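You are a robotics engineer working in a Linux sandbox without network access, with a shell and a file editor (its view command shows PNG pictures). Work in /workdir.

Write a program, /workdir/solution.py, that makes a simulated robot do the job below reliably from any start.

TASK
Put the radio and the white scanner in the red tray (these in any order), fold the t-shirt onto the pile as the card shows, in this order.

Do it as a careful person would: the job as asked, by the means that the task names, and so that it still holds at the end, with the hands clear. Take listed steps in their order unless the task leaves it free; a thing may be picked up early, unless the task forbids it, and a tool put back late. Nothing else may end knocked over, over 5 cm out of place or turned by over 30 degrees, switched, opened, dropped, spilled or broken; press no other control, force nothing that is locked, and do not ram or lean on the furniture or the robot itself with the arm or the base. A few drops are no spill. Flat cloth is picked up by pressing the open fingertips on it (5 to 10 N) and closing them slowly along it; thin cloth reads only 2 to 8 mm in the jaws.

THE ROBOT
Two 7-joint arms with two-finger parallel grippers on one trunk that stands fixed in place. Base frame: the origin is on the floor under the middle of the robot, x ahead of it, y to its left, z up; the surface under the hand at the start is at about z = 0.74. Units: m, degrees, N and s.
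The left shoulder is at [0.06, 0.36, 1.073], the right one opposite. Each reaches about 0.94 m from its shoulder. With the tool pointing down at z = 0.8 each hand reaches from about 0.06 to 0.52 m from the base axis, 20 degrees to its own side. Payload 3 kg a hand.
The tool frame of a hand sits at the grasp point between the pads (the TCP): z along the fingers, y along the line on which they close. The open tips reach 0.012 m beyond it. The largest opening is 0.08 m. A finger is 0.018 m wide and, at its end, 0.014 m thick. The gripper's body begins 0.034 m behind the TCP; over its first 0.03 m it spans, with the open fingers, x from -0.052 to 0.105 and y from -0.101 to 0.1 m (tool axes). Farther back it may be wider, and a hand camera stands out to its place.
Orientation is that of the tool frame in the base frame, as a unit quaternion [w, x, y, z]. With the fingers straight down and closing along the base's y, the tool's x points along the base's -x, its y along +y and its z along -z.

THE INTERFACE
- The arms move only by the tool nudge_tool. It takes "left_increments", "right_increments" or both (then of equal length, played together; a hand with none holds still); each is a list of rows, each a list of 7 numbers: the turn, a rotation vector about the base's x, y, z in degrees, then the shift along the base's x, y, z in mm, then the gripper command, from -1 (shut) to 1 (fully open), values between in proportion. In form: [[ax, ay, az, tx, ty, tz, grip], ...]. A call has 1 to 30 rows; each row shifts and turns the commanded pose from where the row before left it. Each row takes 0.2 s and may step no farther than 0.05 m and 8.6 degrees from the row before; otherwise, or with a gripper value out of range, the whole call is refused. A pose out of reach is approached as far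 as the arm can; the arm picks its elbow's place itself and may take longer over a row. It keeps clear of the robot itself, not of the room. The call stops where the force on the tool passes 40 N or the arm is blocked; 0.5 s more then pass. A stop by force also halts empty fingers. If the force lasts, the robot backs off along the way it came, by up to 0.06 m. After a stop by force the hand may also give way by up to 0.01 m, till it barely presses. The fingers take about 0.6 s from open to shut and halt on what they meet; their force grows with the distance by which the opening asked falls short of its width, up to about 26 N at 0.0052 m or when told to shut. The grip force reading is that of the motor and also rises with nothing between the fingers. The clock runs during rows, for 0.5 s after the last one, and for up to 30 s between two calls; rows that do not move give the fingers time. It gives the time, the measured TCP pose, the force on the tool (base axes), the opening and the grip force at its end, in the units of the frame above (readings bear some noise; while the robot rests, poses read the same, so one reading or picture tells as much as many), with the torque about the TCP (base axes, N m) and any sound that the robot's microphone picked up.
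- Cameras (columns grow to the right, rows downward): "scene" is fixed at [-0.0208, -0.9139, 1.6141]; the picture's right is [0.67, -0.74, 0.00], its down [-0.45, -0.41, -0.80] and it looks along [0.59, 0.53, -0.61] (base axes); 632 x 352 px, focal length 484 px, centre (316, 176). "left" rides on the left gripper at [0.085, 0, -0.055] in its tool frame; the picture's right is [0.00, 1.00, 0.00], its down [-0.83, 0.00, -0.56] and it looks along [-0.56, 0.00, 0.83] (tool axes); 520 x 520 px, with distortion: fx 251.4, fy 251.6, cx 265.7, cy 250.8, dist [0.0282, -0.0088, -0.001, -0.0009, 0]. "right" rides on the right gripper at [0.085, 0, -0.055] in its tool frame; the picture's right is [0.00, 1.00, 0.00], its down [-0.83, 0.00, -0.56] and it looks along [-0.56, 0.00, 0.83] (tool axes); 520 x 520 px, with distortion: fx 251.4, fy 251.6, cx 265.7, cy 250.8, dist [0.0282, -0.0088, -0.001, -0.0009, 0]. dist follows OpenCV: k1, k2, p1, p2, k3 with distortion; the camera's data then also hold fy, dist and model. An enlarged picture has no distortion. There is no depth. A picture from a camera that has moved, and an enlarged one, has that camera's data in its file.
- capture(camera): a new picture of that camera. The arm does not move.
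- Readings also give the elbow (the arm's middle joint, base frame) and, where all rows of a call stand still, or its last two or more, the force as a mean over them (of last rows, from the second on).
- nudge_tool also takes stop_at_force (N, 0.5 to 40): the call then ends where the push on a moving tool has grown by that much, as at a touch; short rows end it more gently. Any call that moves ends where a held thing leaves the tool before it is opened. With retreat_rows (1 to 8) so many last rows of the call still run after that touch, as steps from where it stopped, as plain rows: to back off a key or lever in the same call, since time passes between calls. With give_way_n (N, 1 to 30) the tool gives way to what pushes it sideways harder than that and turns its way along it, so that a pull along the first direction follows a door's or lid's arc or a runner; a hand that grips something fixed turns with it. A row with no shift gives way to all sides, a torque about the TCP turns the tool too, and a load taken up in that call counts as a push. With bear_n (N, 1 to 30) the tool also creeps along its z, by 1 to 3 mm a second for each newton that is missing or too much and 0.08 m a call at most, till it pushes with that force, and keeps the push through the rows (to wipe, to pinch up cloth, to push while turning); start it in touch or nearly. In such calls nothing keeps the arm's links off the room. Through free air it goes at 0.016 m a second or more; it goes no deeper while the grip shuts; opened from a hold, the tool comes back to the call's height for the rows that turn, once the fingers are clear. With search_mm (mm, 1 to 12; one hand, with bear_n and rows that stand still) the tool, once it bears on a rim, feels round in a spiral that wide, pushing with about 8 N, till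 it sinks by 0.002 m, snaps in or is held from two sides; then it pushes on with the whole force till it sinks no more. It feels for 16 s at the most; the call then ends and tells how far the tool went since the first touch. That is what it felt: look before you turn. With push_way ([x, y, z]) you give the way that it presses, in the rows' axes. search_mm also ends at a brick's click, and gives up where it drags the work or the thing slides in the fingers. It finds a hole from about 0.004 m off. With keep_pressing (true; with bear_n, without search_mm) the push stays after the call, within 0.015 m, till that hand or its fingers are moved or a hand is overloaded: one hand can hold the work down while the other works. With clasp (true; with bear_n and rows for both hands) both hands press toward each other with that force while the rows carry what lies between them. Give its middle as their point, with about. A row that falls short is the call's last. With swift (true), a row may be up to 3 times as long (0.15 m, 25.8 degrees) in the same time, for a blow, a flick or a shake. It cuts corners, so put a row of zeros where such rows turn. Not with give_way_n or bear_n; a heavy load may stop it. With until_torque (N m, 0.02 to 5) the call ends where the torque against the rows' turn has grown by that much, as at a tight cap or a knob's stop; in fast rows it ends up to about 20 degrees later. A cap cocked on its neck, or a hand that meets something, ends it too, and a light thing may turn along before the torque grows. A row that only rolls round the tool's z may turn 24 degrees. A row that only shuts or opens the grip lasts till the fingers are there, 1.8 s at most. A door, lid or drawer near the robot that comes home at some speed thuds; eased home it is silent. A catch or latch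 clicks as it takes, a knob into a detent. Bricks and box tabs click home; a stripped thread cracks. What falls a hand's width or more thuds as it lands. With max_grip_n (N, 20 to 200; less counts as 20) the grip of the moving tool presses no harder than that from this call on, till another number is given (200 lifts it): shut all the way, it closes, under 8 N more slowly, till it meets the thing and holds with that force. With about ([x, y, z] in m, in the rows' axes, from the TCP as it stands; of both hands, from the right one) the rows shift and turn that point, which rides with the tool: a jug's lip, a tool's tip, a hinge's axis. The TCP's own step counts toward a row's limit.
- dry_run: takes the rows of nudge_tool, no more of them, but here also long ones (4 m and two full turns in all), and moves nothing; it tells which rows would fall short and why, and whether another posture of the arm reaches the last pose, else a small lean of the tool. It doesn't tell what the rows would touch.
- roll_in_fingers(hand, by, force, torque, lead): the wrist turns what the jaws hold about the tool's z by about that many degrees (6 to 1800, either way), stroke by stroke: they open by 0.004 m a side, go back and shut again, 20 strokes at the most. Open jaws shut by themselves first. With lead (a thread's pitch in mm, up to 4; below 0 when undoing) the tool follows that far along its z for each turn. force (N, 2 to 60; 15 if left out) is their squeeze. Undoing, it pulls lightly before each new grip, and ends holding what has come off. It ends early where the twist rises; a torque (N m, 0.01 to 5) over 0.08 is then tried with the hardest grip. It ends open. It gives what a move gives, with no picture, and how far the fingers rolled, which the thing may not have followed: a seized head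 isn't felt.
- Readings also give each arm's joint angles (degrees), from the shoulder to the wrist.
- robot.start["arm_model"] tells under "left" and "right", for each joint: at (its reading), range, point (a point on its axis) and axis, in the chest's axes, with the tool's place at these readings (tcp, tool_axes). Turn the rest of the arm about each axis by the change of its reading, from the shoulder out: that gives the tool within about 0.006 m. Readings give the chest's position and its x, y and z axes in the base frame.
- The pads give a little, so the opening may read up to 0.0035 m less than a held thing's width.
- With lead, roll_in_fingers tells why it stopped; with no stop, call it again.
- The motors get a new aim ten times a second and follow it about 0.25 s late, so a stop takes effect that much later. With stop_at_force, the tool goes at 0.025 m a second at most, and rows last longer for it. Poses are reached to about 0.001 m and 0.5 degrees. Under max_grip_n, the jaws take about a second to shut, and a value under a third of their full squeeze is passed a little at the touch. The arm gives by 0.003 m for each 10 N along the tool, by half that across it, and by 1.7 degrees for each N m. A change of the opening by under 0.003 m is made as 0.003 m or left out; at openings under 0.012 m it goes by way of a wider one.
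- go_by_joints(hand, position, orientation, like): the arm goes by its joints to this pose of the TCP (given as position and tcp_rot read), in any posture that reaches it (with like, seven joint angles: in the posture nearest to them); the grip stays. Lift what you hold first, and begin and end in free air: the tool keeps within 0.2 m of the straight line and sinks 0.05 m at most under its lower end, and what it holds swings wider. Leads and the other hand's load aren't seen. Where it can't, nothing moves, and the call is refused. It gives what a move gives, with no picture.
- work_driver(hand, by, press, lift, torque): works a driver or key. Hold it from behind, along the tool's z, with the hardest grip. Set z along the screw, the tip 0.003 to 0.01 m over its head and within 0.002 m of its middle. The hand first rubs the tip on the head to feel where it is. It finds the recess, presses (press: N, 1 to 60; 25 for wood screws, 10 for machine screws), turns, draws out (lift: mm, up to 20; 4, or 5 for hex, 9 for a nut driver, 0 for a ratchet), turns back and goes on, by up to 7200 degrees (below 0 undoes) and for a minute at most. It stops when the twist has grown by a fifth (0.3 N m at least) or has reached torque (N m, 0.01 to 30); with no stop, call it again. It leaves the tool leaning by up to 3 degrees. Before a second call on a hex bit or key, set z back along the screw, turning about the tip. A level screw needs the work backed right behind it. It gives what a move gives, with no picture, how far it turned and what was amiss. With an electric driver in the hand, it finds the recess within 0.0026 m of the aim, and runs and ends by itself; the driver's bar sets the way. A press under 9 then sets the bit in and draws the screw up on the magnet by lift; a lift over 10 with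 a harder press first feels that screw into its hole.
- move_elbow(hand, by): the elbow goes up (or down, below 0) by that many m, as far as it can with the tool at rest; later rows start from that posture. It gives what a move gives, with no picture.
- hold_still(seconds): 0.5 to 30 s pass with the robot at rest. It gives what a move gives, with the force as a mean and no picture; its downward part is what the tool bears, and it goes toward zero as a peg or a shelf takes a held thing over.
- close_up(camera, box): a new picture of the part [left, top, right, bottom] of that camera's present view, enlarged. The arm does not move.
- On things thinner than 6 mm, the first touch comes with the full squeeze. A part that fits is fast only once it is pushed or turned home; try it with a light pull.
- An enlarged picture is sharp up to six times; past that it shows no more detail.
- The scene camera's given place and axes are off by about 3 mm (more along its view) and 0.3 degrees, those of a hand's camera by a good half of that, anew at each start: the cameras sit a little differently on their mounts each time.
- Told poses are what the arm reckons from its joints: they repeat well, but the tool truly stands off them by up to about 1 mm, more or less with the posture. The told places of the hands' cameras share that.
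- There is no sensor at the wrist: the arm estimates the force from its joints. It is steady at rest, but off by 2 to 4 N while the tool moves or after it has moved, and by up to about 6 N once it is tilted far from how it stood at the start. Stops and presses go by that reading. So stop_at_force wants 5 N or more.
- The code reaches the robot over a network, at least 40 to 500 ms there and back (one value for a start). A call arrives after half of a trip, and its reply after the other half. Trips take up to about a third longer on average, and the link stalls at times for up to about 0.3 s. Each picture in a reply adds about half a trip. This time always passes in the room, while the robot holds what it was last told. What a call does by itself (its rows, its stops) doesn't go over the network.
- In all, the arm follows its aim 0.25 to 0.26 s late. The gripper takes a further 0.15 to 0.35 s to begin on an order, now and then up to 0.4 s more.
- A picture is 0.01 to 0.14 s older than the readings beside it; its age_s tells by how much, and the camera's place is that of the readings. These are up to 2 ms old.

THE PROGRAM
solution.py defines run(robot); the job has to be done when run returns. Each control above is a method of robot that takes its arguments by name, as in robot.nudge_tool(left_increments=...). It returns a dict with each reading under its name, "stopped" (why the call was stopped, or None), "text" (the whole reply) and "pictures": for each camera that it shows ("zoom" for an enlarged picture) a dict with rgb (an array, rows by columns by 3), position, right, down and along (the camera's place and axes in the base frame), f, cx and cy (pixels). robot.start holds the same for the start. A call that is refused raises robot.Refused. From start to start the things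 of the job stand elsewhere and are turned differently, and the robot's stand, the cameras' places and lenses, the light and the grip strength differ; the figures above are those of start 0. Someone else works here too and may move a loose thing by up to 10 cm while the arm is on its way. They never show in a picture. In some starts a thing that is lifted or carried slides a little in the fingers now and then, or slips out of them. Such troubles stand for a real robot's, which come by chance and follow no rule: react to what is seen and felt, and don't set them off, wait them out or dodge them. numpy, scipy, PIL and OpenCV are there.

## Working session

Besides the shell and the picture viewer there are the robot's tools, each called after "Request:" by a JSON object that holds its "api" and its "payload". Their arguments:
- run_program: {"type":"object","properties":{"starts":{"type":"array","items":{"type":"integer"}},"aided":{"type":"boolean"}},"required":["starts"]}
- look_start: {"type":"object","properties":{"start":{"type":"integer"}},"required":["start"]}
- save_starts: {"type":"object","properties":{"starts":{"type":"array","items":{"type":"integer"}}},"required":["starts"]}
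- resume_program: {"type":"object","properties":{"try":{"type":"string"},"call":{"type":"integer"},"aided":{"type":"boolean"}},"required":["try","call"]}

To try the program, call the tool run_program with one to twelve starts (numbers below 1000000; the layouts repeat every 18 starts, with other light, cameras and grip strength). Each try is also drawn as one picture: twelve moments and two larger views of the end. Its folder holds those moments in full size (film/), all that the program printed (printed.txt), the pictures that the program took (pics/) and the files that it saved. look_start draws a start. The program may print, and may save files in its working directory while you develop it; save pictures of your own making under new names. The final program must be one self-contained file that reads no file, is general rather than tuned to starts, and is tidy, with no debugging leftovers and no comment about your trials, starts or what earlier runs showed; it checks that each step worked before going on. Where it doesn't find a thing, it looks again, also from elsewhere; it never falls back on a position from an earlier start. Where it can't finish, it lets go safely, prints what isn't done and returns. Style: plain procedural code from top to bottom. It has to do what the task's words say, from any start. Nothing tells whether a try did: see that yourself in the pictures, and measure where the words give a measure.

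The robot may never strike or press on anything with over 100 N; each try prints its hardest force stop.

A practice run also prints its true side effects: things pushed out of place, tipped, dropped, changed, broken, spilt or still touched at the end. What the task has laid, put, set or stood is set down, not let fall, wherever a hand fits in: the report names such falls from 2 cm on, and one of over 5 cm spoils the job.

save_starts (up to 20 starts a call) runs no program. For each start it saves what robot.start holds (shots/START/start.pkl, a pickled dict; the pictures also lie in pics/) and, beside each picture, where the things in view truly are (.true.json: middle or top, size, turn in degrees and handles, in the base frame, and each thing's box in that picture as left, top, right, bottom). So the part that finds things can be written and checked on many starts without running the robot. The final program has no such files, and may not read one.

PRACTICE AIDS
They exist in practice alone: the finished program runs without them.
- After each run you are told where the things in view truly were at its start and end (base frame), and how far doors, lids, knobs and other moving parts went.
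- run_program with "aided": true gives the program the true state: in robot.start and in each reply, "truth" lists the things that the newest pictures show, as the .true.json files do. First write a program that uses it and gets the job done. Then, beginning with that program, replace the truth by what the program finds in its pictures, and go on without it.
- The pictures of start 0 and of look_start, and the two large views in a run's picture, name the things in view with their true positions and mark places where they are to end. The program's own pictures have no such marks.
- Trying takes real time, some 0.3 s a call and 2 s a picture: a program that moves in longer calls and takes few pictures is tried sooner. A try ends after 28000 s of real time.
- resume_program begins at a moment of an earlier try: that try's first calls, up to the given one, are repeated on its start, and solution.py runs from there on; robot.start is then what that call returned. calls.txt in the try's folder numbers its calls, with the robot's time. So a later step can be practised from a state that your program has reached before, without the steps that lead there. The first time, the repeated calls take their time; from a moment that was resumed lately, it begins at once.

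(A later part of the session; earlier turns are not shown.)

```bash
cd /workdir; sed -n 470,910p solution.py
```

```text
            move(stop_at_force=8, **{hand: [Pose(turn=upright), to(position(hand), TABLE + 0.025)]})
    for hand in HANDS:
        move(**{hand: [Pose(opening=OPEN)]})
        move(**{hand: [to(position(hand), max(position(hand)[2], 0.95))]})


def require(worked, problem):
    if not worked:
        raise Failed(problem)


# ---------------------------------------------------------------- the radio and the scanner

def look_at_tray(name):
    """The tray, the named thing, and the other one if it is in view."""
    def find(picture):
        things = {each: find_thing(picture, each) for each in SIZE}
        tray, thing = find_tray(picture), things.pop(name)
        return (tray, thing, *things.values()) if tray and thing else None

    return search([now["table_edge"] + 0.26, 0.2], find, f"the {name} and the tray", HANDS)


def lies_in(tray, thing, name, margin):
    """Whether all four corners of the thing are so far inside the tray's outline."""
    along, across = heading(thing.yaw) * SIZE[name][0], heading(thing.yaw + 90) * SIZE[name][1]
    corners = [thing.middle + a * along + b * across for a in (-0.5, 0.5) for b in (-0.5, 0.5)]
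    return contains(tray, np.array(corners), -margin).all()


def holds_thing():
    return now["opening"]["left"] == 0 and now["readings"]["left_opening"] > 0.015


def rim_between_fingers(tray, thing, opening):
    jaws = contains(thing._replace(length=0.03, width=opening + 0.03), GRID)
    return (jaws & contains(tray, GRID, 0.002) & ~contains(tray, GRID, -0.008)).any()


def sweep_off_wall(thing, tray):
    """Run the shut fingertips along the outside of the tray, to push the thing away from it."""
    offset = thing.middle - tray.middle
    gap, yaw = max((offset @ heading(tray.yaw + side) - size / 2, tray.yaw + side)
                   for side, size in zip((0, 90, 180, 270), (tray.length, tray.width) * 2))
    out, along = heading(yaw), heading(yaw + 90) * np.copysign(1, offset @ heading(yaw + 90))
    start = thing.middle + (0.015 - gap) * out - 0.078 * along
    move(left=[by("left", [0, 0], 0.02), to(start, TABLE + 0.065, facing(nearest_turn(yaw, -60)))])
    if move(left=[to(start, TABLE + 0.019)], stop_at_force=8):
        move(left=[to(start + 0.09 * along + 0.012 * out, TABLE + 0.019)], stop_at_force=12)
    move(left=[to(position("left") - np.append(0.005 * along, 0), TABLE + 0.065)])


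def look_closer(name, thing, tray):
    """Where the thing is now. One that may lean on the tray would be misjudged from close by."""
    picture = capture("left")
    if contains(tray, thing.middle, 0.045) or washed_out(picture):
        return thing
    return find_thing(picture, name) or thing


def pick_up(name, thing, tray):
    """Grip the thing, unless a last look from just above shows that it has been moved.

    Where the rim is in the way the fingers stay above it, and so catch what leans on it."""
    yaw, opening = nearest_turn(thing.yaw, -60), SIZE[name][1] + 0.024
    step_aside("right")
    go("left", to(thing.middle, 0.9, facing(yaw)))
    thing = look_closer(name, thing, tray)
    move(left=[to(thing.middle, TABLE + 0.085, facing(nearest_turn(thing.yaw, yaw)))])
    seen = look_closer(name, thing, tray)
    if not contains(thing._replace(length=0.06, width=0.024), seen.middle):
        return False
    at_rim = rim_between_fingers(tray, thing, opening)
    z = TRAY_RIM + 0.015 if at_rim else TABLE + 0.017
    if not move(left=[Pose(opening=opening), to(thing.middle, z)], stop_at_force=8):
        move(left=[by("left", [0, 0], 0.003)])
    move(left=[Pose(opening=0)])
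    if at_rim and not holds_thing() and not contains(tray, thing.middle):
        sweep_off_wall(thing, tray)
    return holds_thing()


def stow(name):
    """Set one thing down in a free half of the tray, carrying it low in case it slips."""
    misses = 0
    for tries_left in range(10, -1, -1):
        tray, thing, other = look_at_tray(name)
        if lies_in(tray, thing, name, max(0.009 - 0.006 * misses, -0.005)):
            return tray
        require(tries_left, f"the {name} does not get into the tray")
        if other and contains(tray, other.middle):
            side = (tray.middle - other.middle) @ heading(tray.yaw)
        else:
            side = (thing.middle - tray.middle) @ heading(tray.yaw)
        place = tray.middle + heading(tray.yaw) * np.copysign(0.057, side)
        across = nearest_turn(tray.yaw + 90, -90)
        out = np.clip((thing.middle - place) @ heading(across), -0.135, 0.135) * heading(across)
        misses += 1  # what the fingers miss above the rim lies flat, and may stay by the wall
        if pick_up(name, thing, tray):
            misses = 0
            z = position("left")[2] + 0.043  # it crosses the rim end first, away from the corners
            move(left=[to(position("left"), z), to(place + out, z, facing(across)), to(place, z)])
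            move(left=[Pose()])
        if holds_thing():
            move(left=[to(position("left"), TABLE + 0.021)], stop_at_force=8)
        move(left=[Pose(opening=max(now["readings"]["left_opening"], SIZE[name][1] + 0.014))])
        move(left=[to(position("left"), 0.83), to(position("left"), 0.92, opening=OPEN)])


# ---------------------------------------------------------------- the t-shirt

def look_at_shirt(target, pile, z=TABLE + 0.003):
    """The cells that the shirt covers."""
    patch = search(target, lambda picture: find_shirt(picture, pile, z), "the t-shirt")
    return GRID[patch]


def lean_to_reach(hand, xy):
    """How far the fingertips have to lean outward to get to a spot on the table."""
    return np.interp(length(xy - SHOULDER[hand]), [0.77, 0.84, 0.87], [0, 20, 35])


def unmoved(hand, patch, spot):
    """Whether the cloth around a spot, as the hand sees it now, still lies as in the patch."""
    view, shown = top_view(capture(hand), TABLE + 0.003)
    near = shown & (np.linalg.norm(GRID - spot, axis=-1) < 0.06)
    return not near.any() or np.mean(is_blue(view)[near] != patch[near]) < 0.15


def fold_over(start, goal, turn, last_turn, last_z=TABLE + 0.028, angles=(45, 80, 110, 140, 165)):
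    """Waypoints that carry an edge of the cloth over in a flattened half circle."""
    middle, radius = (start + goal) / 2, length(goal - start) / 2
    return [to(middle + (start - middle) * heading(angle)[0],
               TABLE + 0.017 + 0.85 * radius * heading(angle)[1] + 0.008 * angle / 180,
               blend(turn, last_turn, angle / 180))
            for angle in angles] + [to(goal, last_z, last_turn)]


def take_sleeve_and_hem(pile):
    """The right hand takes the leftmost sleeve, the left hand the nearest corner of the hem.

    Returns how much lower than usual the sleeve had to be taken to be within reach."""
    def find(picture):
        patch = find_shirt(picture, pile)
        corners = [None] if patch is None else [corner(patch, 90), corner(patch, 180)]
        return (patch, *corners) if all(corners) else None

    for _ in range(4):
        patch, sleeve, hem = search([now["table_edge"] + 0.3, -0.2], find,
                                    "the t-shirt's sleeve and hem")
        hold = sleeve.tip + 0.015 * sleeve.ahead + 0.104 * sleeve.behind
        lower = max(0, length(hold - SHOULDER["right"]) - 0.868)
        hold += lower * sleeve.ahead
        yaw = bearing(sleeve.behind) + 58
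        turn = facing(yaw, lean_to_reach("right", hold), yaw)
        move(right=[to(hold - 0.06 * heading(yaw), 0.92, turn)])
        if not unmoved("right", patch, hold):
            continue
        if pinch(TABLE + 0.0135, 0.05, right=(hold, turn)):
            break
        let_go()
    require(holds_cloth("right"), "the sleeve cannot be pinched")

    hold = hem.tip + 0.016 * hem.ahead + 0.03 * hem.behind
    turn = facing(min(bearing(hem.behind), bearing(hold - SHOULDER["left"]) + 100))
    move(right=[by("right", [0, 0], 0.08), to(sleeve.tip - [0.05, 0.44], 1.04, facing(-60))],
         left=[to([0.45, 0.35], 1.05), to(hold + [0, 0.26], 0.92, turn, 0.05)])
    require(pinch(TABLE + 0.0135, 0.05, left=(hold, turn)), "the hem cannot be pinched")
    return lower


def spread_and_fold_far_side(hem_y, width, lower):
    """Let the shirt hang out, draw it flat across the table and fold the held side back.

    Like the next two folds, it returns roughly where the shirt's middle then lies."""
    hang_x = max(0.255, now["table_edge"] - 0.02)
    middle_x = max(0.345, now["table_edge"] + 0.06) + BODY_WIDTH / 2
    hem = np.array([middle_x + HEM_HOLD_OUT, hem_y - 0.03])
    sleeve = np.array([middle_x + SLEEVE_HOLD_OUT - 0.5 * lower,
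                       hem[1] - HOLDS_APART + 0.85 * lower])
    higher = sleeve[0] - hem[0]
    move(left=[by("left", [0, 0.02], 0.1), to([hang_x + 0.14, hem[1] - 0.12], 1.1, facing(-45)),
               to([hang_x, hem[1]], 1.4, facing(-90)), to([hang_x, hem[1]], 1.28)],
         right=[by("right", [0, 0], 0.03), to([hang_x + 0.27, sleeve[1] - 0.05], 1.25),
                to([hang_x + 0.03, sleeve[1]], 1.4 + higher, facing(-90)),
                to([hang_x + 0.03, sleeve[1]], 1.28 + higher)])
    require(holds_cloth("left") and holds_cloth("right"), "the t-shirt slipped out")

    paths = {}
    for hand, hold, short in (("left", hem, 0.01 - 2 * TAPER), ("right", sleeve, 0.013)):
        turn = facing(-90, np.interp(length(hold - SHOULDER[hand]), [0.85, 0.93], [30, 58]), 0)
        goal = np.array([2 * middle_x + width - hold[0] + short, hold[1]])
        paths[hand] = [to(hold - [0.24, 0], 1.0), to(hold - [0.025, 0], 0.85, turn),
                       *fold_over(hold, goal, turn, facing(-90, 20, 0), angles=(80, 110, 140, 165))]
    require(move(stride=0.035, **paths), "the t-shirt cannot be laid out")
    release([-0.02, 0])
    return np.array([middle_x, hem_y - SHIRT_LENGTH / 2])


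def fold_near_side(middle, width, pile):
    """Fold the near side and its sleeve in, first drawing the shirt nearer if it lies far."""
    points = look_at_shirt(middle - [0.09, -0.02], pile)
    far = edge(points, 0, 0.1)
    yaw = far.outward
    ahead, up = heading(yaw), heading(yaw - 90)
    lower_part = end_part(end_part(points, yaw + 90, 0.25), yaw + 180, 0.2)
    side, hem = edge(lower_part, yaw + 180), edge(lower_part, yaw + 90)
    hem_hold = meet(side, hem, 0.017, 0.03)
    require(abs(far.offset - hem_hold @ ahead - (BODY_WIDTH + width) / 2) < 0.07,
            "the t-shirt does not lie flat")
    sleeve_x = far.offset - width - 0.135
    shoulder = np.interp(sleeve_x, *outline_side(points, yaw - 90))
    sleeve_hold = sleeve_x * ahead + (shoulder - 0.022) * up

    turn = facing(yaw - 90)
    move(left=[to(hem_hold + [0.05, 0], 0.9, turn, 0.05)],
         right=[to(sleeve_hold + [0.05, 0], 0.9, turn, 0.05)])
    require(pinch(TABLE + 0.0135, 0.05, left=(hem_hold, turn), right=(sleeve_hold, turn)),
            "the near side cannot be pinched")

    far_x = (far.offset - middle[1] * ahead[1]) / ahead[0]
    nearer = far_x - FOLD_MAX_X if far_x > FOLD_MAX_X + 0.015 else 0
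    paths = {}
    for hand, hold, short, z in (("left", hem_hold, -4 * TAPER, 0.028),
                                 ("right", sleeve_hold, 0.018, 0.032)):
        goal = hold + (2 * (far.offset - width - hold @ ahead) - short - nearer) * ahead
        start = hold - nearer * ahead
        paths[hand] = [to(hold, TABLE + 0.022), to(start, TABLE + 0.022)] if nearer else []
        paths[hand] += fold_over(start, goal, turn, facing(yaw - 90, 20, 180), TABLE + z)
    require(move(stride=0.03, **paths), "the near side cannot be folded over")
    release([0.02, 0])
    return np.array([far_x - nearer - width / 2, middle[1]])


def sides_of(points):
    """The near and far edges of the folded shirt and the direction across it."""
    near, far = edge(points, 180), edge(points, 0)
    return near, far, (near.outward - 180 + far.outward) / 2


def fold_hem_up(middle, fold_y, pile):
    """Draw the shirt along by its hem till the fold will come at fold_y, then lay the hem back."""
    points = look_at_shirt(middle, pile, TABLE + 0.005)
    near, far, yaw = sides_of(points)
    require(abs(near.offset + far.offset - pile.width) < 0.04, "the sides are not folded in well")
    lower_part = end_part(points, yaw + 90, 0.15)
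    hem = edge(lower_part, yaw + 90)
    far_hold, near_hold = (meet(edge(lower_part, yaw + side), hem, 0.016, 0.025)
                           for side in (0, 180))
    ahead, down = heading(yaw), heading(yaw + 90)

    # The slight lean keeps the outer fingertip on the table, to get under all the layers.
    far_turn, near_turn = facing(yaw - 180, 4, yaw - 90), facing(yaw, 4, yaw - 90)
    move(left=[to(far_hold + [-0.13, 0.11], 1.0, facing(-90), 0.064), to(far_hold, 0.88, far_turn)],
         right=[to(near_hold - [0, 0.34], 1.0, near_turn, 0.064), to(near_hold - [0, 0.25], 0.92)])
    require(pinch(TABLE + 0.015, 0.064, 0.0035, left=(far_hold, far_turn)),
            "the hem cannot be pinched")

    # The left hand leans out of the right one's way, high enough to clear what is in the tray.
    move(left=[to(far_hold, 0.785), to(far_hold - 0.003 * ahead, 0.8, facing(yaw - 180, 35, -90))],
         right=[Pose(), to(near_hold - [0, 0.02], 0.83)])
    require(pinch(TABLE + 0.015, 0.064, 0.0035, right=(near_hold, near_turn)),
            "the hem cannot be pinched")

    flap = SHIRT_LENGTH - pile.length - 0.03  # from the holds to the fold
    to_fold = fold_y - (far_hold + near_hold)[1] / 2
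    paths = {}
    for hand, hold, short, turn, last_turn in (
            ("left", far_hold, 0.028, None, facing(yaw - 180, 25, -80)),
            ("right", near_hold, 0.018, facing(yaw, 30, 90), facing(yaw, 35, 60))):
        drawn = hold + down * (to_fold + flap - 0.102)
        goal = hold + down * (to_fold - flap + short) - 0.014 * ahead
        paths[hand] = [to(hold, 0.84, turn), to((hold + drawn) / 2, 0.98), to(drawn, 1.03),
                       to(drawn - 0.2 * down, 1.04), to(goal + 0.2 * down, 0.97),
                       to(goal + 0.06 * down, 0.86, last_turn), to(goal, 0.785)]
    require(move(stride=0.033, **paths), "the hem cannot be folded up")
    set_fingers(paths, 0.03)
    move(stride=0.03, right=[by("right", -0.025 * down, 0.005), by("right", -0.05 * down, 0.05),
                             by("right", [-0.03, -0.15], 0.15, opening=OPEN)])
    release(-0.025 * down, hands=["left"])
    return np.array([middle[0], fold_y - pile.length / 2])


def slide_pile(pile, goal, lean=0):
    """Push the pile sideways with both fingertips; leaning, they reach under the shirt on top."""
    way = np.sign(goal.middle[1] - pile.middle[1])

    def beside(box, gap, z):
        toward = box.yaw + 90 * way
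        xy = box.middle - heading(toward) * (pile.width / 2 + 0.014 + gap)
        return to(xy, z, facing(box.yaw + 90, lean or -lean_to_reach("right", xy), toward), OPEN)

    z = TABLE + (0.0165 if lean else 0.019)
    move(right=[beside(pile, 0.022, 0.95), beside(pile, 0.022, 0.8)])
    require(move(right=[beside(pile, 0.022, z)], stop_at_force=12),
            "there is no room beside the pile")
    for _ in range(6):
        arrived = move(right=[beside(goal, 0, z)], stop_at_force=20)
        move(right=[to(position("right")[:2] - [0, 0.02 * way], z)])
        if arrived:
            break
    move(right=[by("right", [0, -0.03 * way], 0.18)])
    require(arrived, "the pile does not slide")


def place_beside(points, home):
    """Where the pile can be pushed to, next to the shirt, for the left hand to reach over it."""
    for nearer in np.arange(0, 0.2, 0.01):
        y = points[:, 1].min() - 0.025 - home.width / 2 - 0.3 * nearer
        yaw = bearing([y - home.middle[1], nearer])
        place = home._replace(middle=np.array([home.middle[0] - nearer, y]), yaw=yaw)
        far_end = place.middle + heading(yaw) * (home.length / 2 + 0.02)
        if length(far_end + heading(yaw + 90) * 0.12 - SHOULDER["left"]) < 0.905:
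            break
    return place


def turn_over_onto(pile, points):
    """Lift the folded shirt by its fold and lay it on the pile face up, collar end first."""
    near, far, yaw = sides_of(points)
    fold = edge(points, yaw + 90)
    near_hold, far_hold = (meet(side, fold, 0.018, 0.023) for side in (near, far))
    far_turn = facing(yaw, lean_to_reach("right", far_hold) + 3, yaw)
    move(left=[to(near_hold, 0.9, facing(yaw), 0.05)],
         right=[to(far_hold - [0.02, 0.28], 1.0, far_turn, 0.05)])
    require(pinch(TABLE + 0.018, 0.05, 0.0045, left=(near_hold, facing(yaw))),
            "the fold cannot be pinched")
    move(left=[to(near_hold, 0.785), to(near_hold + [0.002, 0], 0.795, facing(yaw, 28, yaw - 60))],
         right=[Pose(), to(far_hold, 0.84)])
    require(pinch(TABLE + 0.018, 0.05, 0.0045, right=(far_hold, far_turn)),
            "the fold cannot be pinched")

    # While it hangs the hands come closer: bowed, the shirt keeps its layers together.
    # It touches down a little too far out, so that the last of the way draws it taut.
    start, half = (near_hold + far_hold) / 2, length(far_hold - near_hold) / 2 + 0.003
    up, ahead = heading(yaw - 90), heading(pile.yaw)
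    front = pile.middle - ahead * (pile.length / 2 - 0.006)
    lifted, hanging = start + 0.26 * up, front + (pile.length + 0.014) * ahead
    inward = np.interp(front[0], [0.25, 0.32], [35, 0])
    paths = {"left": [], "right": []}
    for xy, z, turned, closer, left_lean, right_lean in (
            (start + 0.02 * up, 0.85, 0, 0, (30, -75), (20, 60)),
            (start + 0.12 * up, 1.02, 0, 0.5, (30, -75), (20, 60)),
            (lifted, 1.17, 0, 1, (30, -75), (20, 60)),
            ((lifted + hanging) / 2, 1.17, 0.5, 1, (42, -60), (22, 70)),
            (hanging, 1.15, 1, 1, (55, -45), (25, 70)),
            (front + 0.31 * ahead, 1.05, 1, 1, (45, -50), (25, 70)),
            (front + 0.16 * ahead, 0.94, 1, 0.5, (30, -65), (22, 80)),
            (front + 0.065 * ahead, 0.85, 1, 0, (22, -90 - inward), (18, 90 + inward)),
            (front + 0.033 * ahead, 0.808, 1, 0, (22, -90 - inward), (18, 90 + inward))):
        across = yaw + turned * (pile.yaw - 90 - yaw)
        out = (half - closer * 0.02) * heading(across)
        paths["left"].append(to(xy - out, z, facing(across, *left_lean)))
        paths["right"].append(to(xy + out, z, facing(across, *right_lean)))
    move(stride=0.036, **{hand: path[:5] for hand, path in paths.items()})
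    now["readings"] = now["robot"].hold_still(seconds=1.5)  # till it has stopped swinging
    require(holds_cloth("left") and holds_cloth("right"), "the t-shirt slipped out")
    require(move(stride=0.025, **{hand: path[5:] for hand, path in paths.items()}),
            "the t-shirt cannot be laid on the pile")
    release(-0.05 * ahead, 0.04, 0.01)


def look_at_pile(pile):
    """The cells that the pile and the shirt on it cover."""
    patch = search(pile.middle, lambda picture: find_on_pile(picture, pile), "the pile")
    return GRID[patch]


def side_bulge(points, pile, outward):
    """How far something stands out from one side of the pile, which way, and where it ends."""
    along, out = outline_side(points - pile.middle, outward)
    most, way = np.argmax(out), heading(outward)
    return (out[most] - min(np.median(out), pile.width / 2 + 0.008), way,
            pile.middle + along[most] * heading(outward + 90) + out[most] * way)


def tuck_in(pile):
    """Push in what sticks out at the sides; tell whether the shirt then lies neatly on the pile."""
    for tries_left in range(3, -1, -1):
        points = look_at_pile(pile)
        bulge, way, tip = max((side_bulge(points, pile, pile.yaw + side) for side in (90, -90)),
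                              key=lambda found: found[0])
        if not (0.012 < bulge < 0.06 and tries_left):
            return bulge < 0.015 and contains(pile, points, 0.035).all()

        # Down beside the bulge, in to the pile's rim, up a little and in over the rim.
        rim = tip - way * ((tip - pile.middle) @ way - pile.width / 2)
        move(right=[to(tip + 0.024 * way, 0.9, facing(pile.yaw + 90), 0.02),
                    to(tip + 0.024 * way, PILE_TOP + 0.005)])
        move(stride=0.012, right=[to(rim + 0.019 * way, PILE_TOP + 0.005),
                                  to(rim + 0.016 * way, PILE_TOP + 0.015),
                                  to(tip - (bulge + 0.007) * way, PILE_TOP + 0.015),
                                  to(rim + 0.04 * way, PILE_TOP + 0.017)])
        move(right=[by("right", 0.01 * way, 0.12, opening=OPEN)])


def fold_shirt(tray):
    """The four steps of the card, done in the room between the tray and the pile."""
    home = search([now["table_edge"] + 0.24, -0.63], find_pile, "the pile")
    tray_y = tray.middle[1] - tray.width / 2
    room = tray_y - (home.middle[1] + home.width / 2)
    width = home.width - 0.004

    lower = take_sleeve_and_hem(home)
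    middle = spread_and_fold_far_side(tray_y - np.clip(room - 0.66, 0.03, 0.045), width, lower)
    middle = fold_near_side(middle, width, home)
    middle = fold_hem_up(middle, min(FOLD_MAX_Y, tray_y - 0.035), home)
    points = look_at_shirt(middle, home, TABLE + 0.01)

    home = search(home.middle, find_pile, "the pile")
    pile = place_beside(points, home)
    slide_pile(home, pile)
    try:
        shirt_y = points[:, 1].min() - 0.012
        pile = search(pile.middle, lambda picture: find_pile(picture, shirt_y), "the pile")
        turn_over_onto(pile, points)
        neat = tuck_in(pile)
    finally:
        let_go()
        slide_pile(pile, home, 24)
    require(contains(home, look_at_pile(home), 0.05).all(), "the pile is not back at its place")
    require(neat, "the t-shirt does not lie neatly on the pile")


def run(robot):
    now.update(robot=robot, readings=robot.start, opening={"left": OPEN, "right": OPEN})
    to_do = ["the radio in the tray", "the scanner in the tray", "the t-shirt folded on its pile"]
    try:
        now["table_edge"] = search([0.5, 0.2], find_table_edge, "the table's edge", HANDS)
        for name in SIZE:
            stow(name)
            to_do.pop(0)
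        tray = stow("radio")  # only looks, unless the scanner has pushed the radio out of place
        fold_shirt(tray)
    except Exception as problem:  # whatever went wrong, the hands must end empty and clear
        let_go()
        print(f"Not done: {', '.join(to_do)} ({problem}).")
```

```bash
cd /workdir; head -5 runs/061_start3012/calls.txt | cut -c1-250; wc -l runs/061_start3012/calls.txt; cut -c1-160 runs/061_start3012/calls.txt | sed -n 1,130p; ls tmp/*.py *.py
```

```text
1 3.0 s go_by_joints
2 6.0 s go_by_joints
3 6.5 s capture
4 8.3 s go_by_joints
5 8.9 s capture
121 runs/061_start3012/calls.txt
1 3.0 s go_by_joints
2 6.0 s go_by_joints
3 6.5 s capture
4 8.3 s go_by_joints
5 8.9 s capture
6 12.5 s go_by_joints
7 13.0 s capture
8 14.8 s nudge_tool
9 15.4 s capture
10 19.9 s nudge_tool
11 22.1 s nudge_tool
12 24.7 s nudge_tool
13 25.9 s nudge_tool
14 28.5 s nudge_tool
15 30.2 s nudge_tool
16 32.2 s nudge_tool
17 35.9 s go_by_joints
18 36.5 s capture
19 38.2 s go_by_joints
20 38.9 s capture
21 42.6 s go_by_joints
22 43.1 s capture
23 44.8 s nudge_tool
24 45.3 s capture
25 49.9 s nudge_tool
26 52.0 s nudge_tool
27 54.7 s nudge_tool
28 55.9 s nudge_tool
29 58.5 s nudge_tool
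30 60.0 s nudge_tool
31 62.1 s nudge_tool
32 66.6 s go_by_joints
33 67.2 s capture
34 69.0 s go_by_joints
35 69.6 s capture
36 72.8 s go_by_joints
37 75.2 s go_by_joints
38 75.7 s capture
39 79.1 s go_by_joints
40 79.7 s capture
41 83.1 s nudge_tool
42 83.6 s capture
43 86.5 s nudge_tool
44 88.0 s nudge_tool
45 94.0 s nudge_tool
46 98.1 s nudge_tool
47 100.8 s nudge_tool
48 102.2 s nudge_tool
49 104.0 s nudge_tool
50 110.8 s nudge_tool
51 117.8 s nudge_tool
52 119.5 s nudge_tool
53 121.1 s nudge_tool
54 123.5 s nudge_tool
55 126.2 s go_by_joints
56 129.9 s go_by_joints
57 130.5 s capture
58 134.8 s nudge_tool
59 138.3 s nudge_tool
60 139.7 s nudge_tool
61 144.0 s nudge_tool
62 145.3 s nudge_tool
63 149.5 s nudge_tool
64 151.1 s nudge_tool
65 153.3 s nudge_tool
66 156.1 s go_by_joints
67 161.2 s go_by_joints
68 161.6 s capture
69 167.8 s nudge_tool
70 169.6 s nudge_tool
71 171.0 s nudge_tool
72 174.9 s nudge_tool
73 178.2 s nudge_tool
74 180.4 s nudge_tool
75 181.8 s nudge_tool
76 187.8 s nudge_tool
77 195.5 s nudge_tool
78 197.3 s nudge_tool
79 204.1 s nudge_tool
80 206.8 s nudge_tool
81 208.1 s nudge_tool
82 210.2 s nudge_tool
83 214.5 s go_by_joints
84 219.8 s go_by_joints
85 220.3 s capture
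86 223.4 s go_by_joints
87 223.9 s capture
88 229.3 s nudge_tool
89 232.0 s nudge_tool
90 242.0 s nudge_tool
91 243.3 s nudge_tool
92 245.4 s nudge_tool
93 249.3 s go_by_joints
94 249.8 s capture
95 253.2 s nudge_tool
96 255.2 s nudge_tool
97 256.7 s nudge_tool
98 259.8 s nudge_tool
99 262.8 s nudge_tool
100 264.2 s nudge_tool
101 265.8 s nudge_tool
102 268.2 s nudge_tool
103 275.2 s nudge_tool
104 277.7 s hold_still
105 283.1 s nudge_tool
106 285.1 s nudge_tool
107 288.5 s nudge_tool
108 292.1 s go_by_joints
109 295.2 s go_by_joints
110 295.8 s capture
111 297.4 s nudge_tool
112 298.6 s nudge_tool
113 299.9 s nudge_tool
114 301.1 s nudge_tool
115 306.1 s nudge_tool
116 308.9 s nudge_tool
117 318.9 s nudge_tool
118 320.9 s nudge_tool
119 322.9 s nudge_tool
120 326.0 s go_by_joints
121 326.6 s capture
allst.py
chk.py
cs.py
cstat.py
exp.py
exp011.py
fin.py
hemc.py
lib.py
met.py
neck.py
osheet.py
prep.py
rs.py
see.py
sheet.py
skew.py
solution.py
st.py
stage.py
sub.py
tk.py
tmp/br.py
tmp/core.py
tmp/core_old.py
tmp/edge.py
tmp/fin.py
tmp/final_v1.py
tmp/final_v2.py
tmp/final_v3.py
tmp/final_v4.py
tmp/final_v5.py
tmp/final_v6.py
tmp/fp.py
tmp/gain.py
tmp/lp.py
tmp/pat.py
tmp/pb.py
tmp/q.py
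tmp/rim.py
tmp/sr.py
tmp/t.py
tmp/t2.py
tmp/t3.py
tmp/t4.py
tmp/t5.py
tmp/te.py
tmp/vt2.py
tmp/vt3.py
tmp/vt4.py
tmp/vt5.py
tmp/vt6.py
tmp/x_drag.py
tmp/x_dry.py
tmp/x_gain.py
tmp/x_hang.py
tmp/x_land.py
tmp/x_pat.py
tmp/x_push.py
tmp/x_rim.py
tmp/x_rim0.py
tmp/x_stow.py
tmp/x_tuck.py
tmp/x_var.py
tmp/x_watch.py
vis.py
vtest.py
zs.py
```

View /workdir/runs/061_start3012/film.png

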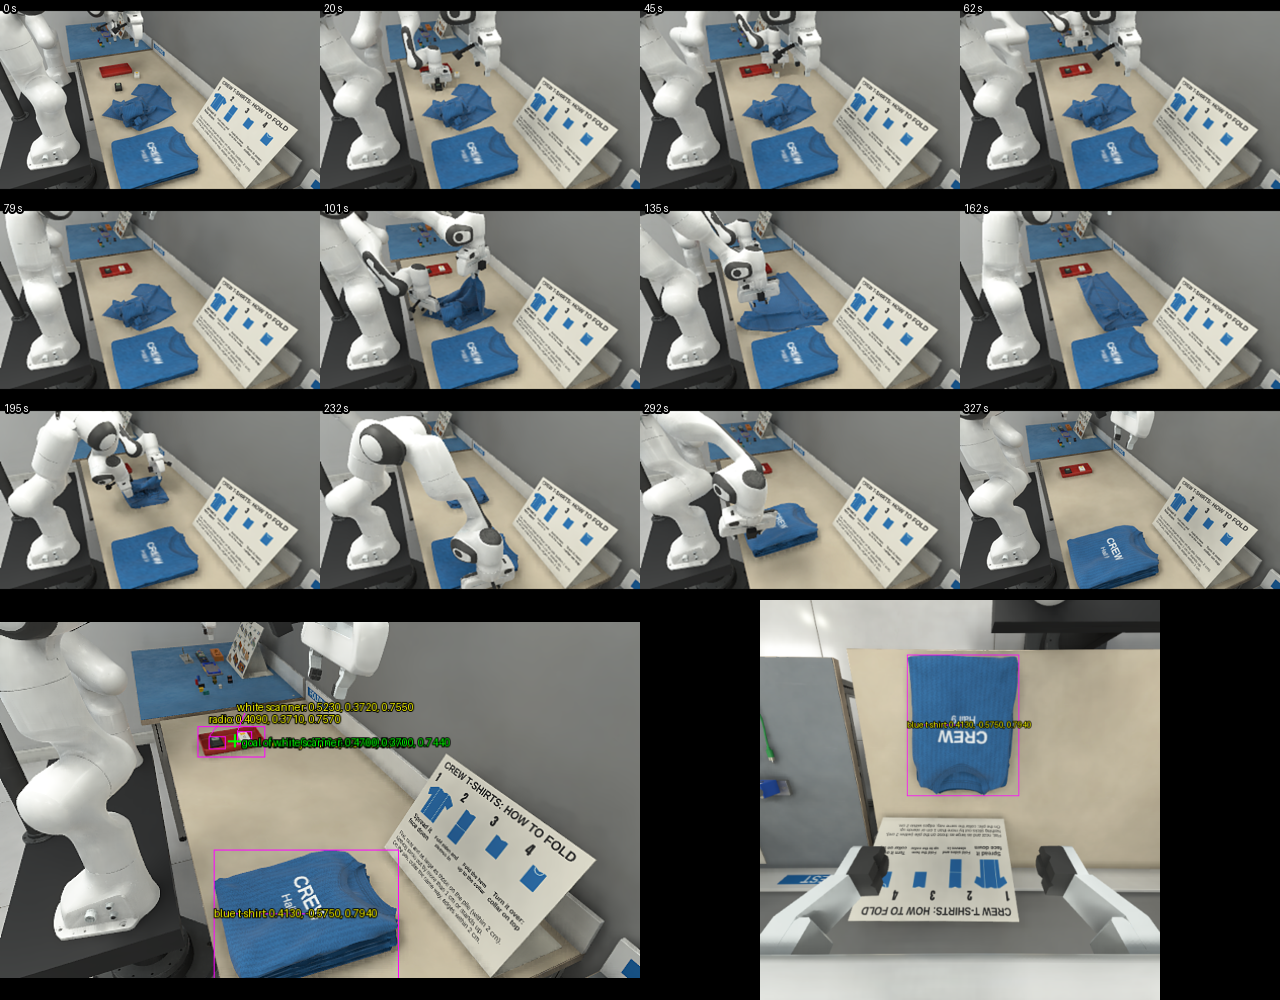

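```bash
cd /workdir; python3 - <<'E'
def rd(s):
    L=[l.split() for l in open(f'runs/061_start{s}/calls.txt')]
    t=[0]+[float(l[1]) for l in L]
    return [(int(l[0]),l[3][:5],round(t[i+1]-t[i],1)) for i,l in enumerate(L)]
a,b,c=rd(3012),rd(3010),rd(3017)
print(len(a),len(b),len(c))
for i in range(40,max(len(a),len(b),len(c))):
    print(*[x[i] if i<len(x) else None for x in (a,b,c)])
E
cat mk.sh; cat src/z_dev.py | head -80
```

```text
121 120 120
(41, 'nudge', 3.4) (41, 'nudge', 3.2) (41, 'nudge', 2.5)
(42, 'captu', 0.5) (42, 'captu', 0.2) (42, 'captu', 0.0)
(43, 'nudge', 2.9) (43, 'nudge', 2.4) (43, 'nudge', 1.6)
(44, 'nudge', 1.5) (44, 'nudge', 1.1) (44, 'nudge', 0.9)
(45, 'nudge', 6.0) (45, 'nudge', 5.7) (45, 'nudge', 5.6)
(46, 'nudge', 4.1) (46, 'nudge', 4.8) (46, 'nudge', 4.3)
(47, 'nudge', 2.7) (47, 'nudge', 2.7) (47, 'nudge', 2.9)
(48, 'nudge', 1.4) (48, 'nudge', 1.1) (48, 'nudge', 0.9)
(49, 'nudge', 1.8) (49, 'nudge', 1.8) (49, 'nudge', 5.6)
(50, 'nudge', 6.8) (50, 'nudge', 5.9) (50, 'nudge', 6.1)
(51, 'nudge', 7.0) (51, 'nudge', 6.6) (51, 'nudge', 6.7)
(52, 'nudge', 1.7) (52, 'nudge', 2.1) (52, 'nudge', 1.3)
(53, 'nudge', 1.6) (53, 'nudge', 2.0) (53, 'nudge', 1.2)
(54, 'nudge', 2.4) (54, 'nudge', 1.9) (54, 'nudge', 1.9)
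(55, 'go_by', 2.7) (55, 'go_by', 2.9) (55, 'go_by', 2.5)
(56, 'go_by', 3.7) (56, 'go_by', 3.4) (56, 'go_by', 3.1)
(57, 'captu', 0.6) (57, 'captu', 0.1) (57, 'captu', 0.0)
(58, 'nudge', 4.3) (58, 'nudge', 3.5) (58, 'nudge', 3.3)
(59, 'nudge', 3.5) (59, 'nudge', 3.2) (59, 'nudge', 3.2)
(60, 'nudge', 1.4) (60, 'nudge', 1.1) (60, 'nudge', 0.9)
(61, 'nudge', 4.3) (61, 'nudge', 5.7) (61, 'nudge', 5.6)
(62, 'nudge', 1.3) (62, 'nudge', 3.6) (62, 'nudge', 3.6)
(63, 'nudge', 4.2) (63, 'nudge', 1.3) (63, 'nudge', 1.1)
(64, 'nudge', 1.6) (64, 'nudge', 1.9) (64, 'nudge', 1.8)
(65, 'nudge', 2.2) (65, 'go_by', 2.3) (65, 'go_by', 2.6)
(66, 'go_by', 2.8) (66, 'go_by', 4.7) (66, 'go_by', 4.7)
(67, 'go_by', 5.1) (67, 'captu', 0.2) (67, 'captu', 0.1)
(68, 'captu', 0.4) (68, 'nudge', 5.6) (68, 'nudge', 5.5)
(69, 'nudge', 6.2) (69, 'nudge', 1.3) (69, 'nudge', 1.3)
(70, 'nudge', 1.8) (70, 'nudge', 1.1) (70, 'nudge', 0.9)
(71, 'nudge', 1.4) (71, 'nudge', 3.0) (71, 'nudge', 5.6)
(72, 'nudge', 3.9) (72, 'nudge', 2.9) (72, 'nudge', 2.0)
(73, 'nudge', 3.3) (73, 'nudge', 2.5) (73, 'nudge', 1.5)
(74, 'nudge', 2.2) (74, 'nudge', 1.1) (74, 'nudge', 1.8)
(75, 'nudge', 1.4) (75, 'nudge', 2.7) (75, 'nudge', 5.5)
(76, 'nudge', 6.0) (76, 'nudge', 7.0) (76, 'nudge', 6.3)
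(77, 'nudge', 7.7) (77, 'nudge', 1.4) (77, 'nudge', 2.4)
(78, 'nudge', 1.8) (78, 'nudge', 5.7) (78, 'nudge', 1.9)
(79, 'nudge', 6.8) (79, 'nudge', 2.3) (79, 'nudge', 2.2)
(80, 'nudge', 2.7) (80, 'nudge', 0.9) (80, 'nudge', 0.7)
(81, 'nudge', 1.3) (81, 'nudge', 1.9) (81, 'nudge', 1.8)
(82, 'nudge', 2.1) (82, 'go_by', 3.8) (82, 'go_by', 3.5)
(83, 'go_by', 4.3) (83, 'go_by', 4.9) (83, 'go_by', 4.9)
(84, 'go_by', 5.3) (84, 'captu', 0.2) (84, 'captu', 0.1)
(85, 'captu', 0.5) (85, 'go_by', 2.7) (85, 'go_by', 2.5)
(86, 'go_by', 3.1) (86, 'captu', 0.2) (86, 'captu', 0.1)
(87, 'captu', 0.5) (87, 'nudge', 4.0) (87, 'nudge', 4.0)
(88, 'nudge', 5.4) (88, 'nudge', 2.4) (88, 'nudge', 2.2)
(89, 'nudge', 2.7) (89, 'nudge', 7.4) (89, 'nudge', 17.0)
(90, 'nudge', 10.0) (90, 'nudge', 0.9) (90, 'nudge', 0.7)
(91, 'nudge', 1.3) (91, 'nudge', 1.6) (91, 'nudge', 1.6)
(92, 'nudge', 2.1) (92, 'go_by', 3.6) (92, 'go_by', 3.4)
(93, 'go_by', 3.9) (93, 'captu', 0.2) (93, 'captu', 0.1)
(94, 'captu', 0.5) (94, 'nudge', 3.0) (94, 'nudge', 3.4)
(95, 'nudge', 3.4) (95, 'nudge', 1.5) (95, 'nudge', 1.3)
(96, 'nudge', 2.0) (96, 'nudge', 1.1) (96, 'nudge', 1.2)
(97, 'nudge', 1.5) (97, 'nudge', 3.0) (97, 'nudge', 2.1)
(98, 'nudge', 3.1) (98, 'nudge', 2.5) (98, 'nudge', 2.5)
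(99, 'nudge', 3.0) (99, 'nudge', 1.2) (99, 'nudge', 1.1)
(100, 'nudge', 1.4) (100, 'nudge', 1.1) (100, 'nudge', 1.0)
(101, 'nudge', 1.6) (101, 'nudge', 1.5) (101, 'nudge', 2.0)
(102, 'nudge', 2.4) (102, 'nudge', 6.5) (102, 'nudge', 7.5)
(103, 'nudge', 7.0) (103, 'hold_', 2.2) (103, 'hold_', 2.0)
(104, 'hold_', 2.5) (104, 'nudge', 5.1) (104, 'nudge', 5.0)
(105, 'nudge', 5.4) (105, 'nudge', 5.7) (105, 'nudge', 2.1)
(106, 'nudge', 2.0) (106, 'nudge', 3.4) (106, 'nudge', 2.0)
(107, 'nudge', 3.4) (107, 'go_by', 3.4) (107, 'go_by', 3.2)
(108, 'go_by', 3.6) (108, 'go_by', 3.3) (108, 'go_by', 2.4)
(109, 'go_by', 3.1) (109, 'captu', 0.2) (109, 'captu', 0.1)
(110, 'captu', 0.6) (110, 'nudge', 1.0) (110, 'nudge', 0.8)
(111, 'nudge', 1.6) (111, 'nudge', 0.9) (111, 'nudge', 0.8)
(112, 'nudge', 1.2) (112, 'nudge', 0.9) (112, 'nudge', 0.7)
(113, 'nudge', 1.3) (113, 'nudge', 0.8) (113, 'nudge', 0.8)
(114, 'nudge', 1.2) (114, 'nudge', 4.1) (114, 'nudge', 3.9)
(115, 'nudge', 5.0) (115, 'nudge', 2.4) (115, 'nudge', 2.3)
(116, 'nudge', 2.8) (116, 'nudge', 7.4) (116, 'nudge', 16.9)
(117, 'nudge', 10.0) (117, 'nudge', 0.9) (117, 'nudge', 0.7)
(118, 'nudge', 2.0) (118, 'nudge', 1.7) (118, 'nudge', 1.6)
(119, 'nudge', 2.0) (119, 'go_by', 2.5) (119, 'go_by', 3.3)
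(120, 'go_by', 3.1) (120, 'captu', 0.1) (120, 'captu', 0.0)
(121, 'captu', 0.6) None None
#!/bin/sh
# mk.sh [extra.py ...]: dev build;  mk.sh final: the real program
cd /workdir
if [ "$1" = final ]; then cat src/a_head.py src/b_see.py src/c_move.py src/d_job.py > solution.py
else cat src/a_head.py src/b_see.py src/c_move.py src/d_job.py src/z_dev.py "$@" > solution.py; fi
python3 -m pyflakes solution.py 2>/dev/null || python3 -m py_compile solution.py


# ======== development tail (not part of the final program)
import os as _os, sys as _sys, time as _time, json as _json
K = int(_os.getcwd().split('start')[-1].split('_')[0])
_t0 = _time.time()
def note(*a): print(*a, file=open('log.txt', 'a'))
def _fmt(v):
    if isinstance(v, np.ndarray): return str(np.round(v, 4).tolist()) if v.size < 8 else 'arr%s' % (v.shape,)
    if isinstance(v, (tuple, list)): return '(' + ' '.join(_fmt(x) for x in v) + ')'
    if isinstance(v, (float, np.floating)): return '%.4f' % v
    return 'pic' if isinstance(v, dict) else type(v).__name__ if isinstance(v, Rotation) else str(v)
def _where():
    f = _sys._getframe(2); names = []
    while f:
        n = f.f_code.co_name
        if n not in ('play', 'move', 'call', 'w', 'run', '_run', 'fold_shirt') and not n.startswith('<') and f.f_globals is globals(): names.append('%s:%d' % (n[:12], f.f_lineno))
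        f = f.f_back
    return '/'.join(names[::-1][:1] + names[:1][:len(names) - 1])
class _Spy:
    def __init__(s, robot): s.robot = robot; s.start = robot.start; s.Refused = robot.Refused; s.n = 0
    def __getattr__(s, name):
        def call(**kw):
            try: r = getattr(s.robot, name)(**kw)
            except s.Refused as e:
                note('   REFUSED', _where(), name, str(e)[:200]); raise
            s.n += 1
            if name == 'capture':
                note('%3d %-28s PIC %s' % (s.n, _where(), kw['camera']))
                for t in r.get('truth', []): open('truth.txt', 'a').write(_json.dumps([s.n, t]) + '\n')
            elif name != 'dry_run':
                note('%3d %-28s t=%.0f/%.0f' % (s.n, _where(), r['clock'], _time.time() - _t0), *['%s %s F%s o%.4f' % (h[0], np.round(r[h + '_position'], 3), r[h + '_wrist_force'], r[h + '_opening']) for h in SHOULDER if h + '_increments' in kw or kw.get('hand') == h], 'STOP ' + r['stopped'][:160] if r['stopped'] else '')
                if 'out of reach' in r['text']: note('   SHORT', ' | '.join(l.replace('hand out of reach, approached as far as the arm can', '') for l in r['text'].split('\n') if 'out of reach' in l)[:300], r['left_joint angles'], r['right_joint angles'])
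            return r
        return call
def _watch(name):
    f = globals()[name]
    def w(*a, **k):
        v = f(*a, **k); note('      %s%s -> %s' % (name, _fmt([x for x in a if isinstance(x, (str, int, float, Box))]), _fmt(v))); return v
    globals()[name] = w
for _n in 'find_table_edge find_tray find_thing find_pile corner unmoved sides_of take_sleeve_and_hem spread_and_fold_far_side fold_near_side fold_hem_up place_beside side_bulge tuck_in'.split(): _watch(_n)
_run = run
def run(robot):
    spy = _Spy(robot)
    _json.dump(robot.start.get('truth'), open('truth0.json', 'w'))
    if 'vary' in globals(): vary(K)
    globals().get('main', _run)(spy)
    if 'truth' in robot.start and 'home' in now: side_view(now['home'])
    spy.capture(camera='scene')
def side_view(home):
    go('right', to(home.middle + [-0.02, 0.27], 0.86, facing(-90, 45, -90)))
    capture('right')
_fp = find_pile
def find_pile(*a):
    v = _fp(*a)
    if v is not None: now.setdefault('home', v)
    return v
V = dict(hs=0.03, hi=0.015, ho=0.045, fs=0.02, fi=0.013, fo=0.042)
```

```bash
cd /workdir; cat st.py | head -60; ls runs/061_start3008/pics | tr '\n' ' '
```

```text
import sys,glob,subprocess,re
# st.py run tag nth out cols res x0 x1 y0 y1 z [starts...]: nth picture whose log line contains tag
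from vis import *
run,tag,nth,out=sys.argv[1:5]; cols=int(sys.argv[5]); res,x0,x1,y0,y1,z=map(float,sys.argv[6:12]); starts=sys.argv[12:]
ds=[f'runs/{run}_start{k}' for k in starts] or sorted(glob.glob(f'runs/{run}_start*'),key=lambda s:int(s.split('start')[-1]))
ims=[]
for d in ds:
    L=[l for l in open(d+'/log.txt') if ' PIC ' in l]
    F=sorted(f for f in glob.glob(d+'/pics/*.png') if not f.split('/')[-1].startswith('000'))[-len(L):]
    F=[f for f,l in zip(F,L) if re.search(tag,l)]
    if not len(F)>int(nth)>=-len(F): continue
    f=F[int(nth)]
    im=ortho(load(f),z=z,x0=x0,x1=x1,y0=y0,y1=y1,res=res) if res>0 else cv2.imread(f)
    k=int(d.split('start')[-1])
    cv2.putText(im,'%d (L%d) %s'%(k,k%18,f.split('/')[-1][:-4]),(30,im.shape[0]-6),0,0.5,(0,120,0),2); ims.append(im)
rows=[np.hstack(ims[i:i+cols]) for i in range(0,len(ims),cols)]
W=max(r.shape[1] for r in rows)
cv2.imwrite(out,np.vstack([np.pad(r,((0,0),(0,W-r.shape[1]),(0,0))) for r in rows]))
000_left.json 000_left.png 000_right.json 000_right.png 000_scene.json 000_scene.png 003_left.json 003_left.png 005_left.json 005_left.png 008_left.json 008_left.png 010_left.json 010_left.png 022_left.json 022_left.png 024_left.json 024_left.png 027_left.json 027_left.png 029_left.json 029_left.png 041_left.json 041_left.png 043_left.json 043_left.png 047_right.json 047_right.png 049_right.json 049_right.png 052_right.json 052_right.png 072_right.json 072_right.png 086_right.json 086_right.png 108_right.json 108_right.png 110_right.json 110_right.png 119_right.json 119_right.png 138_right.json 138_right.png 144_right.json 144_right.png 157_right.json 157_right.png 
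```

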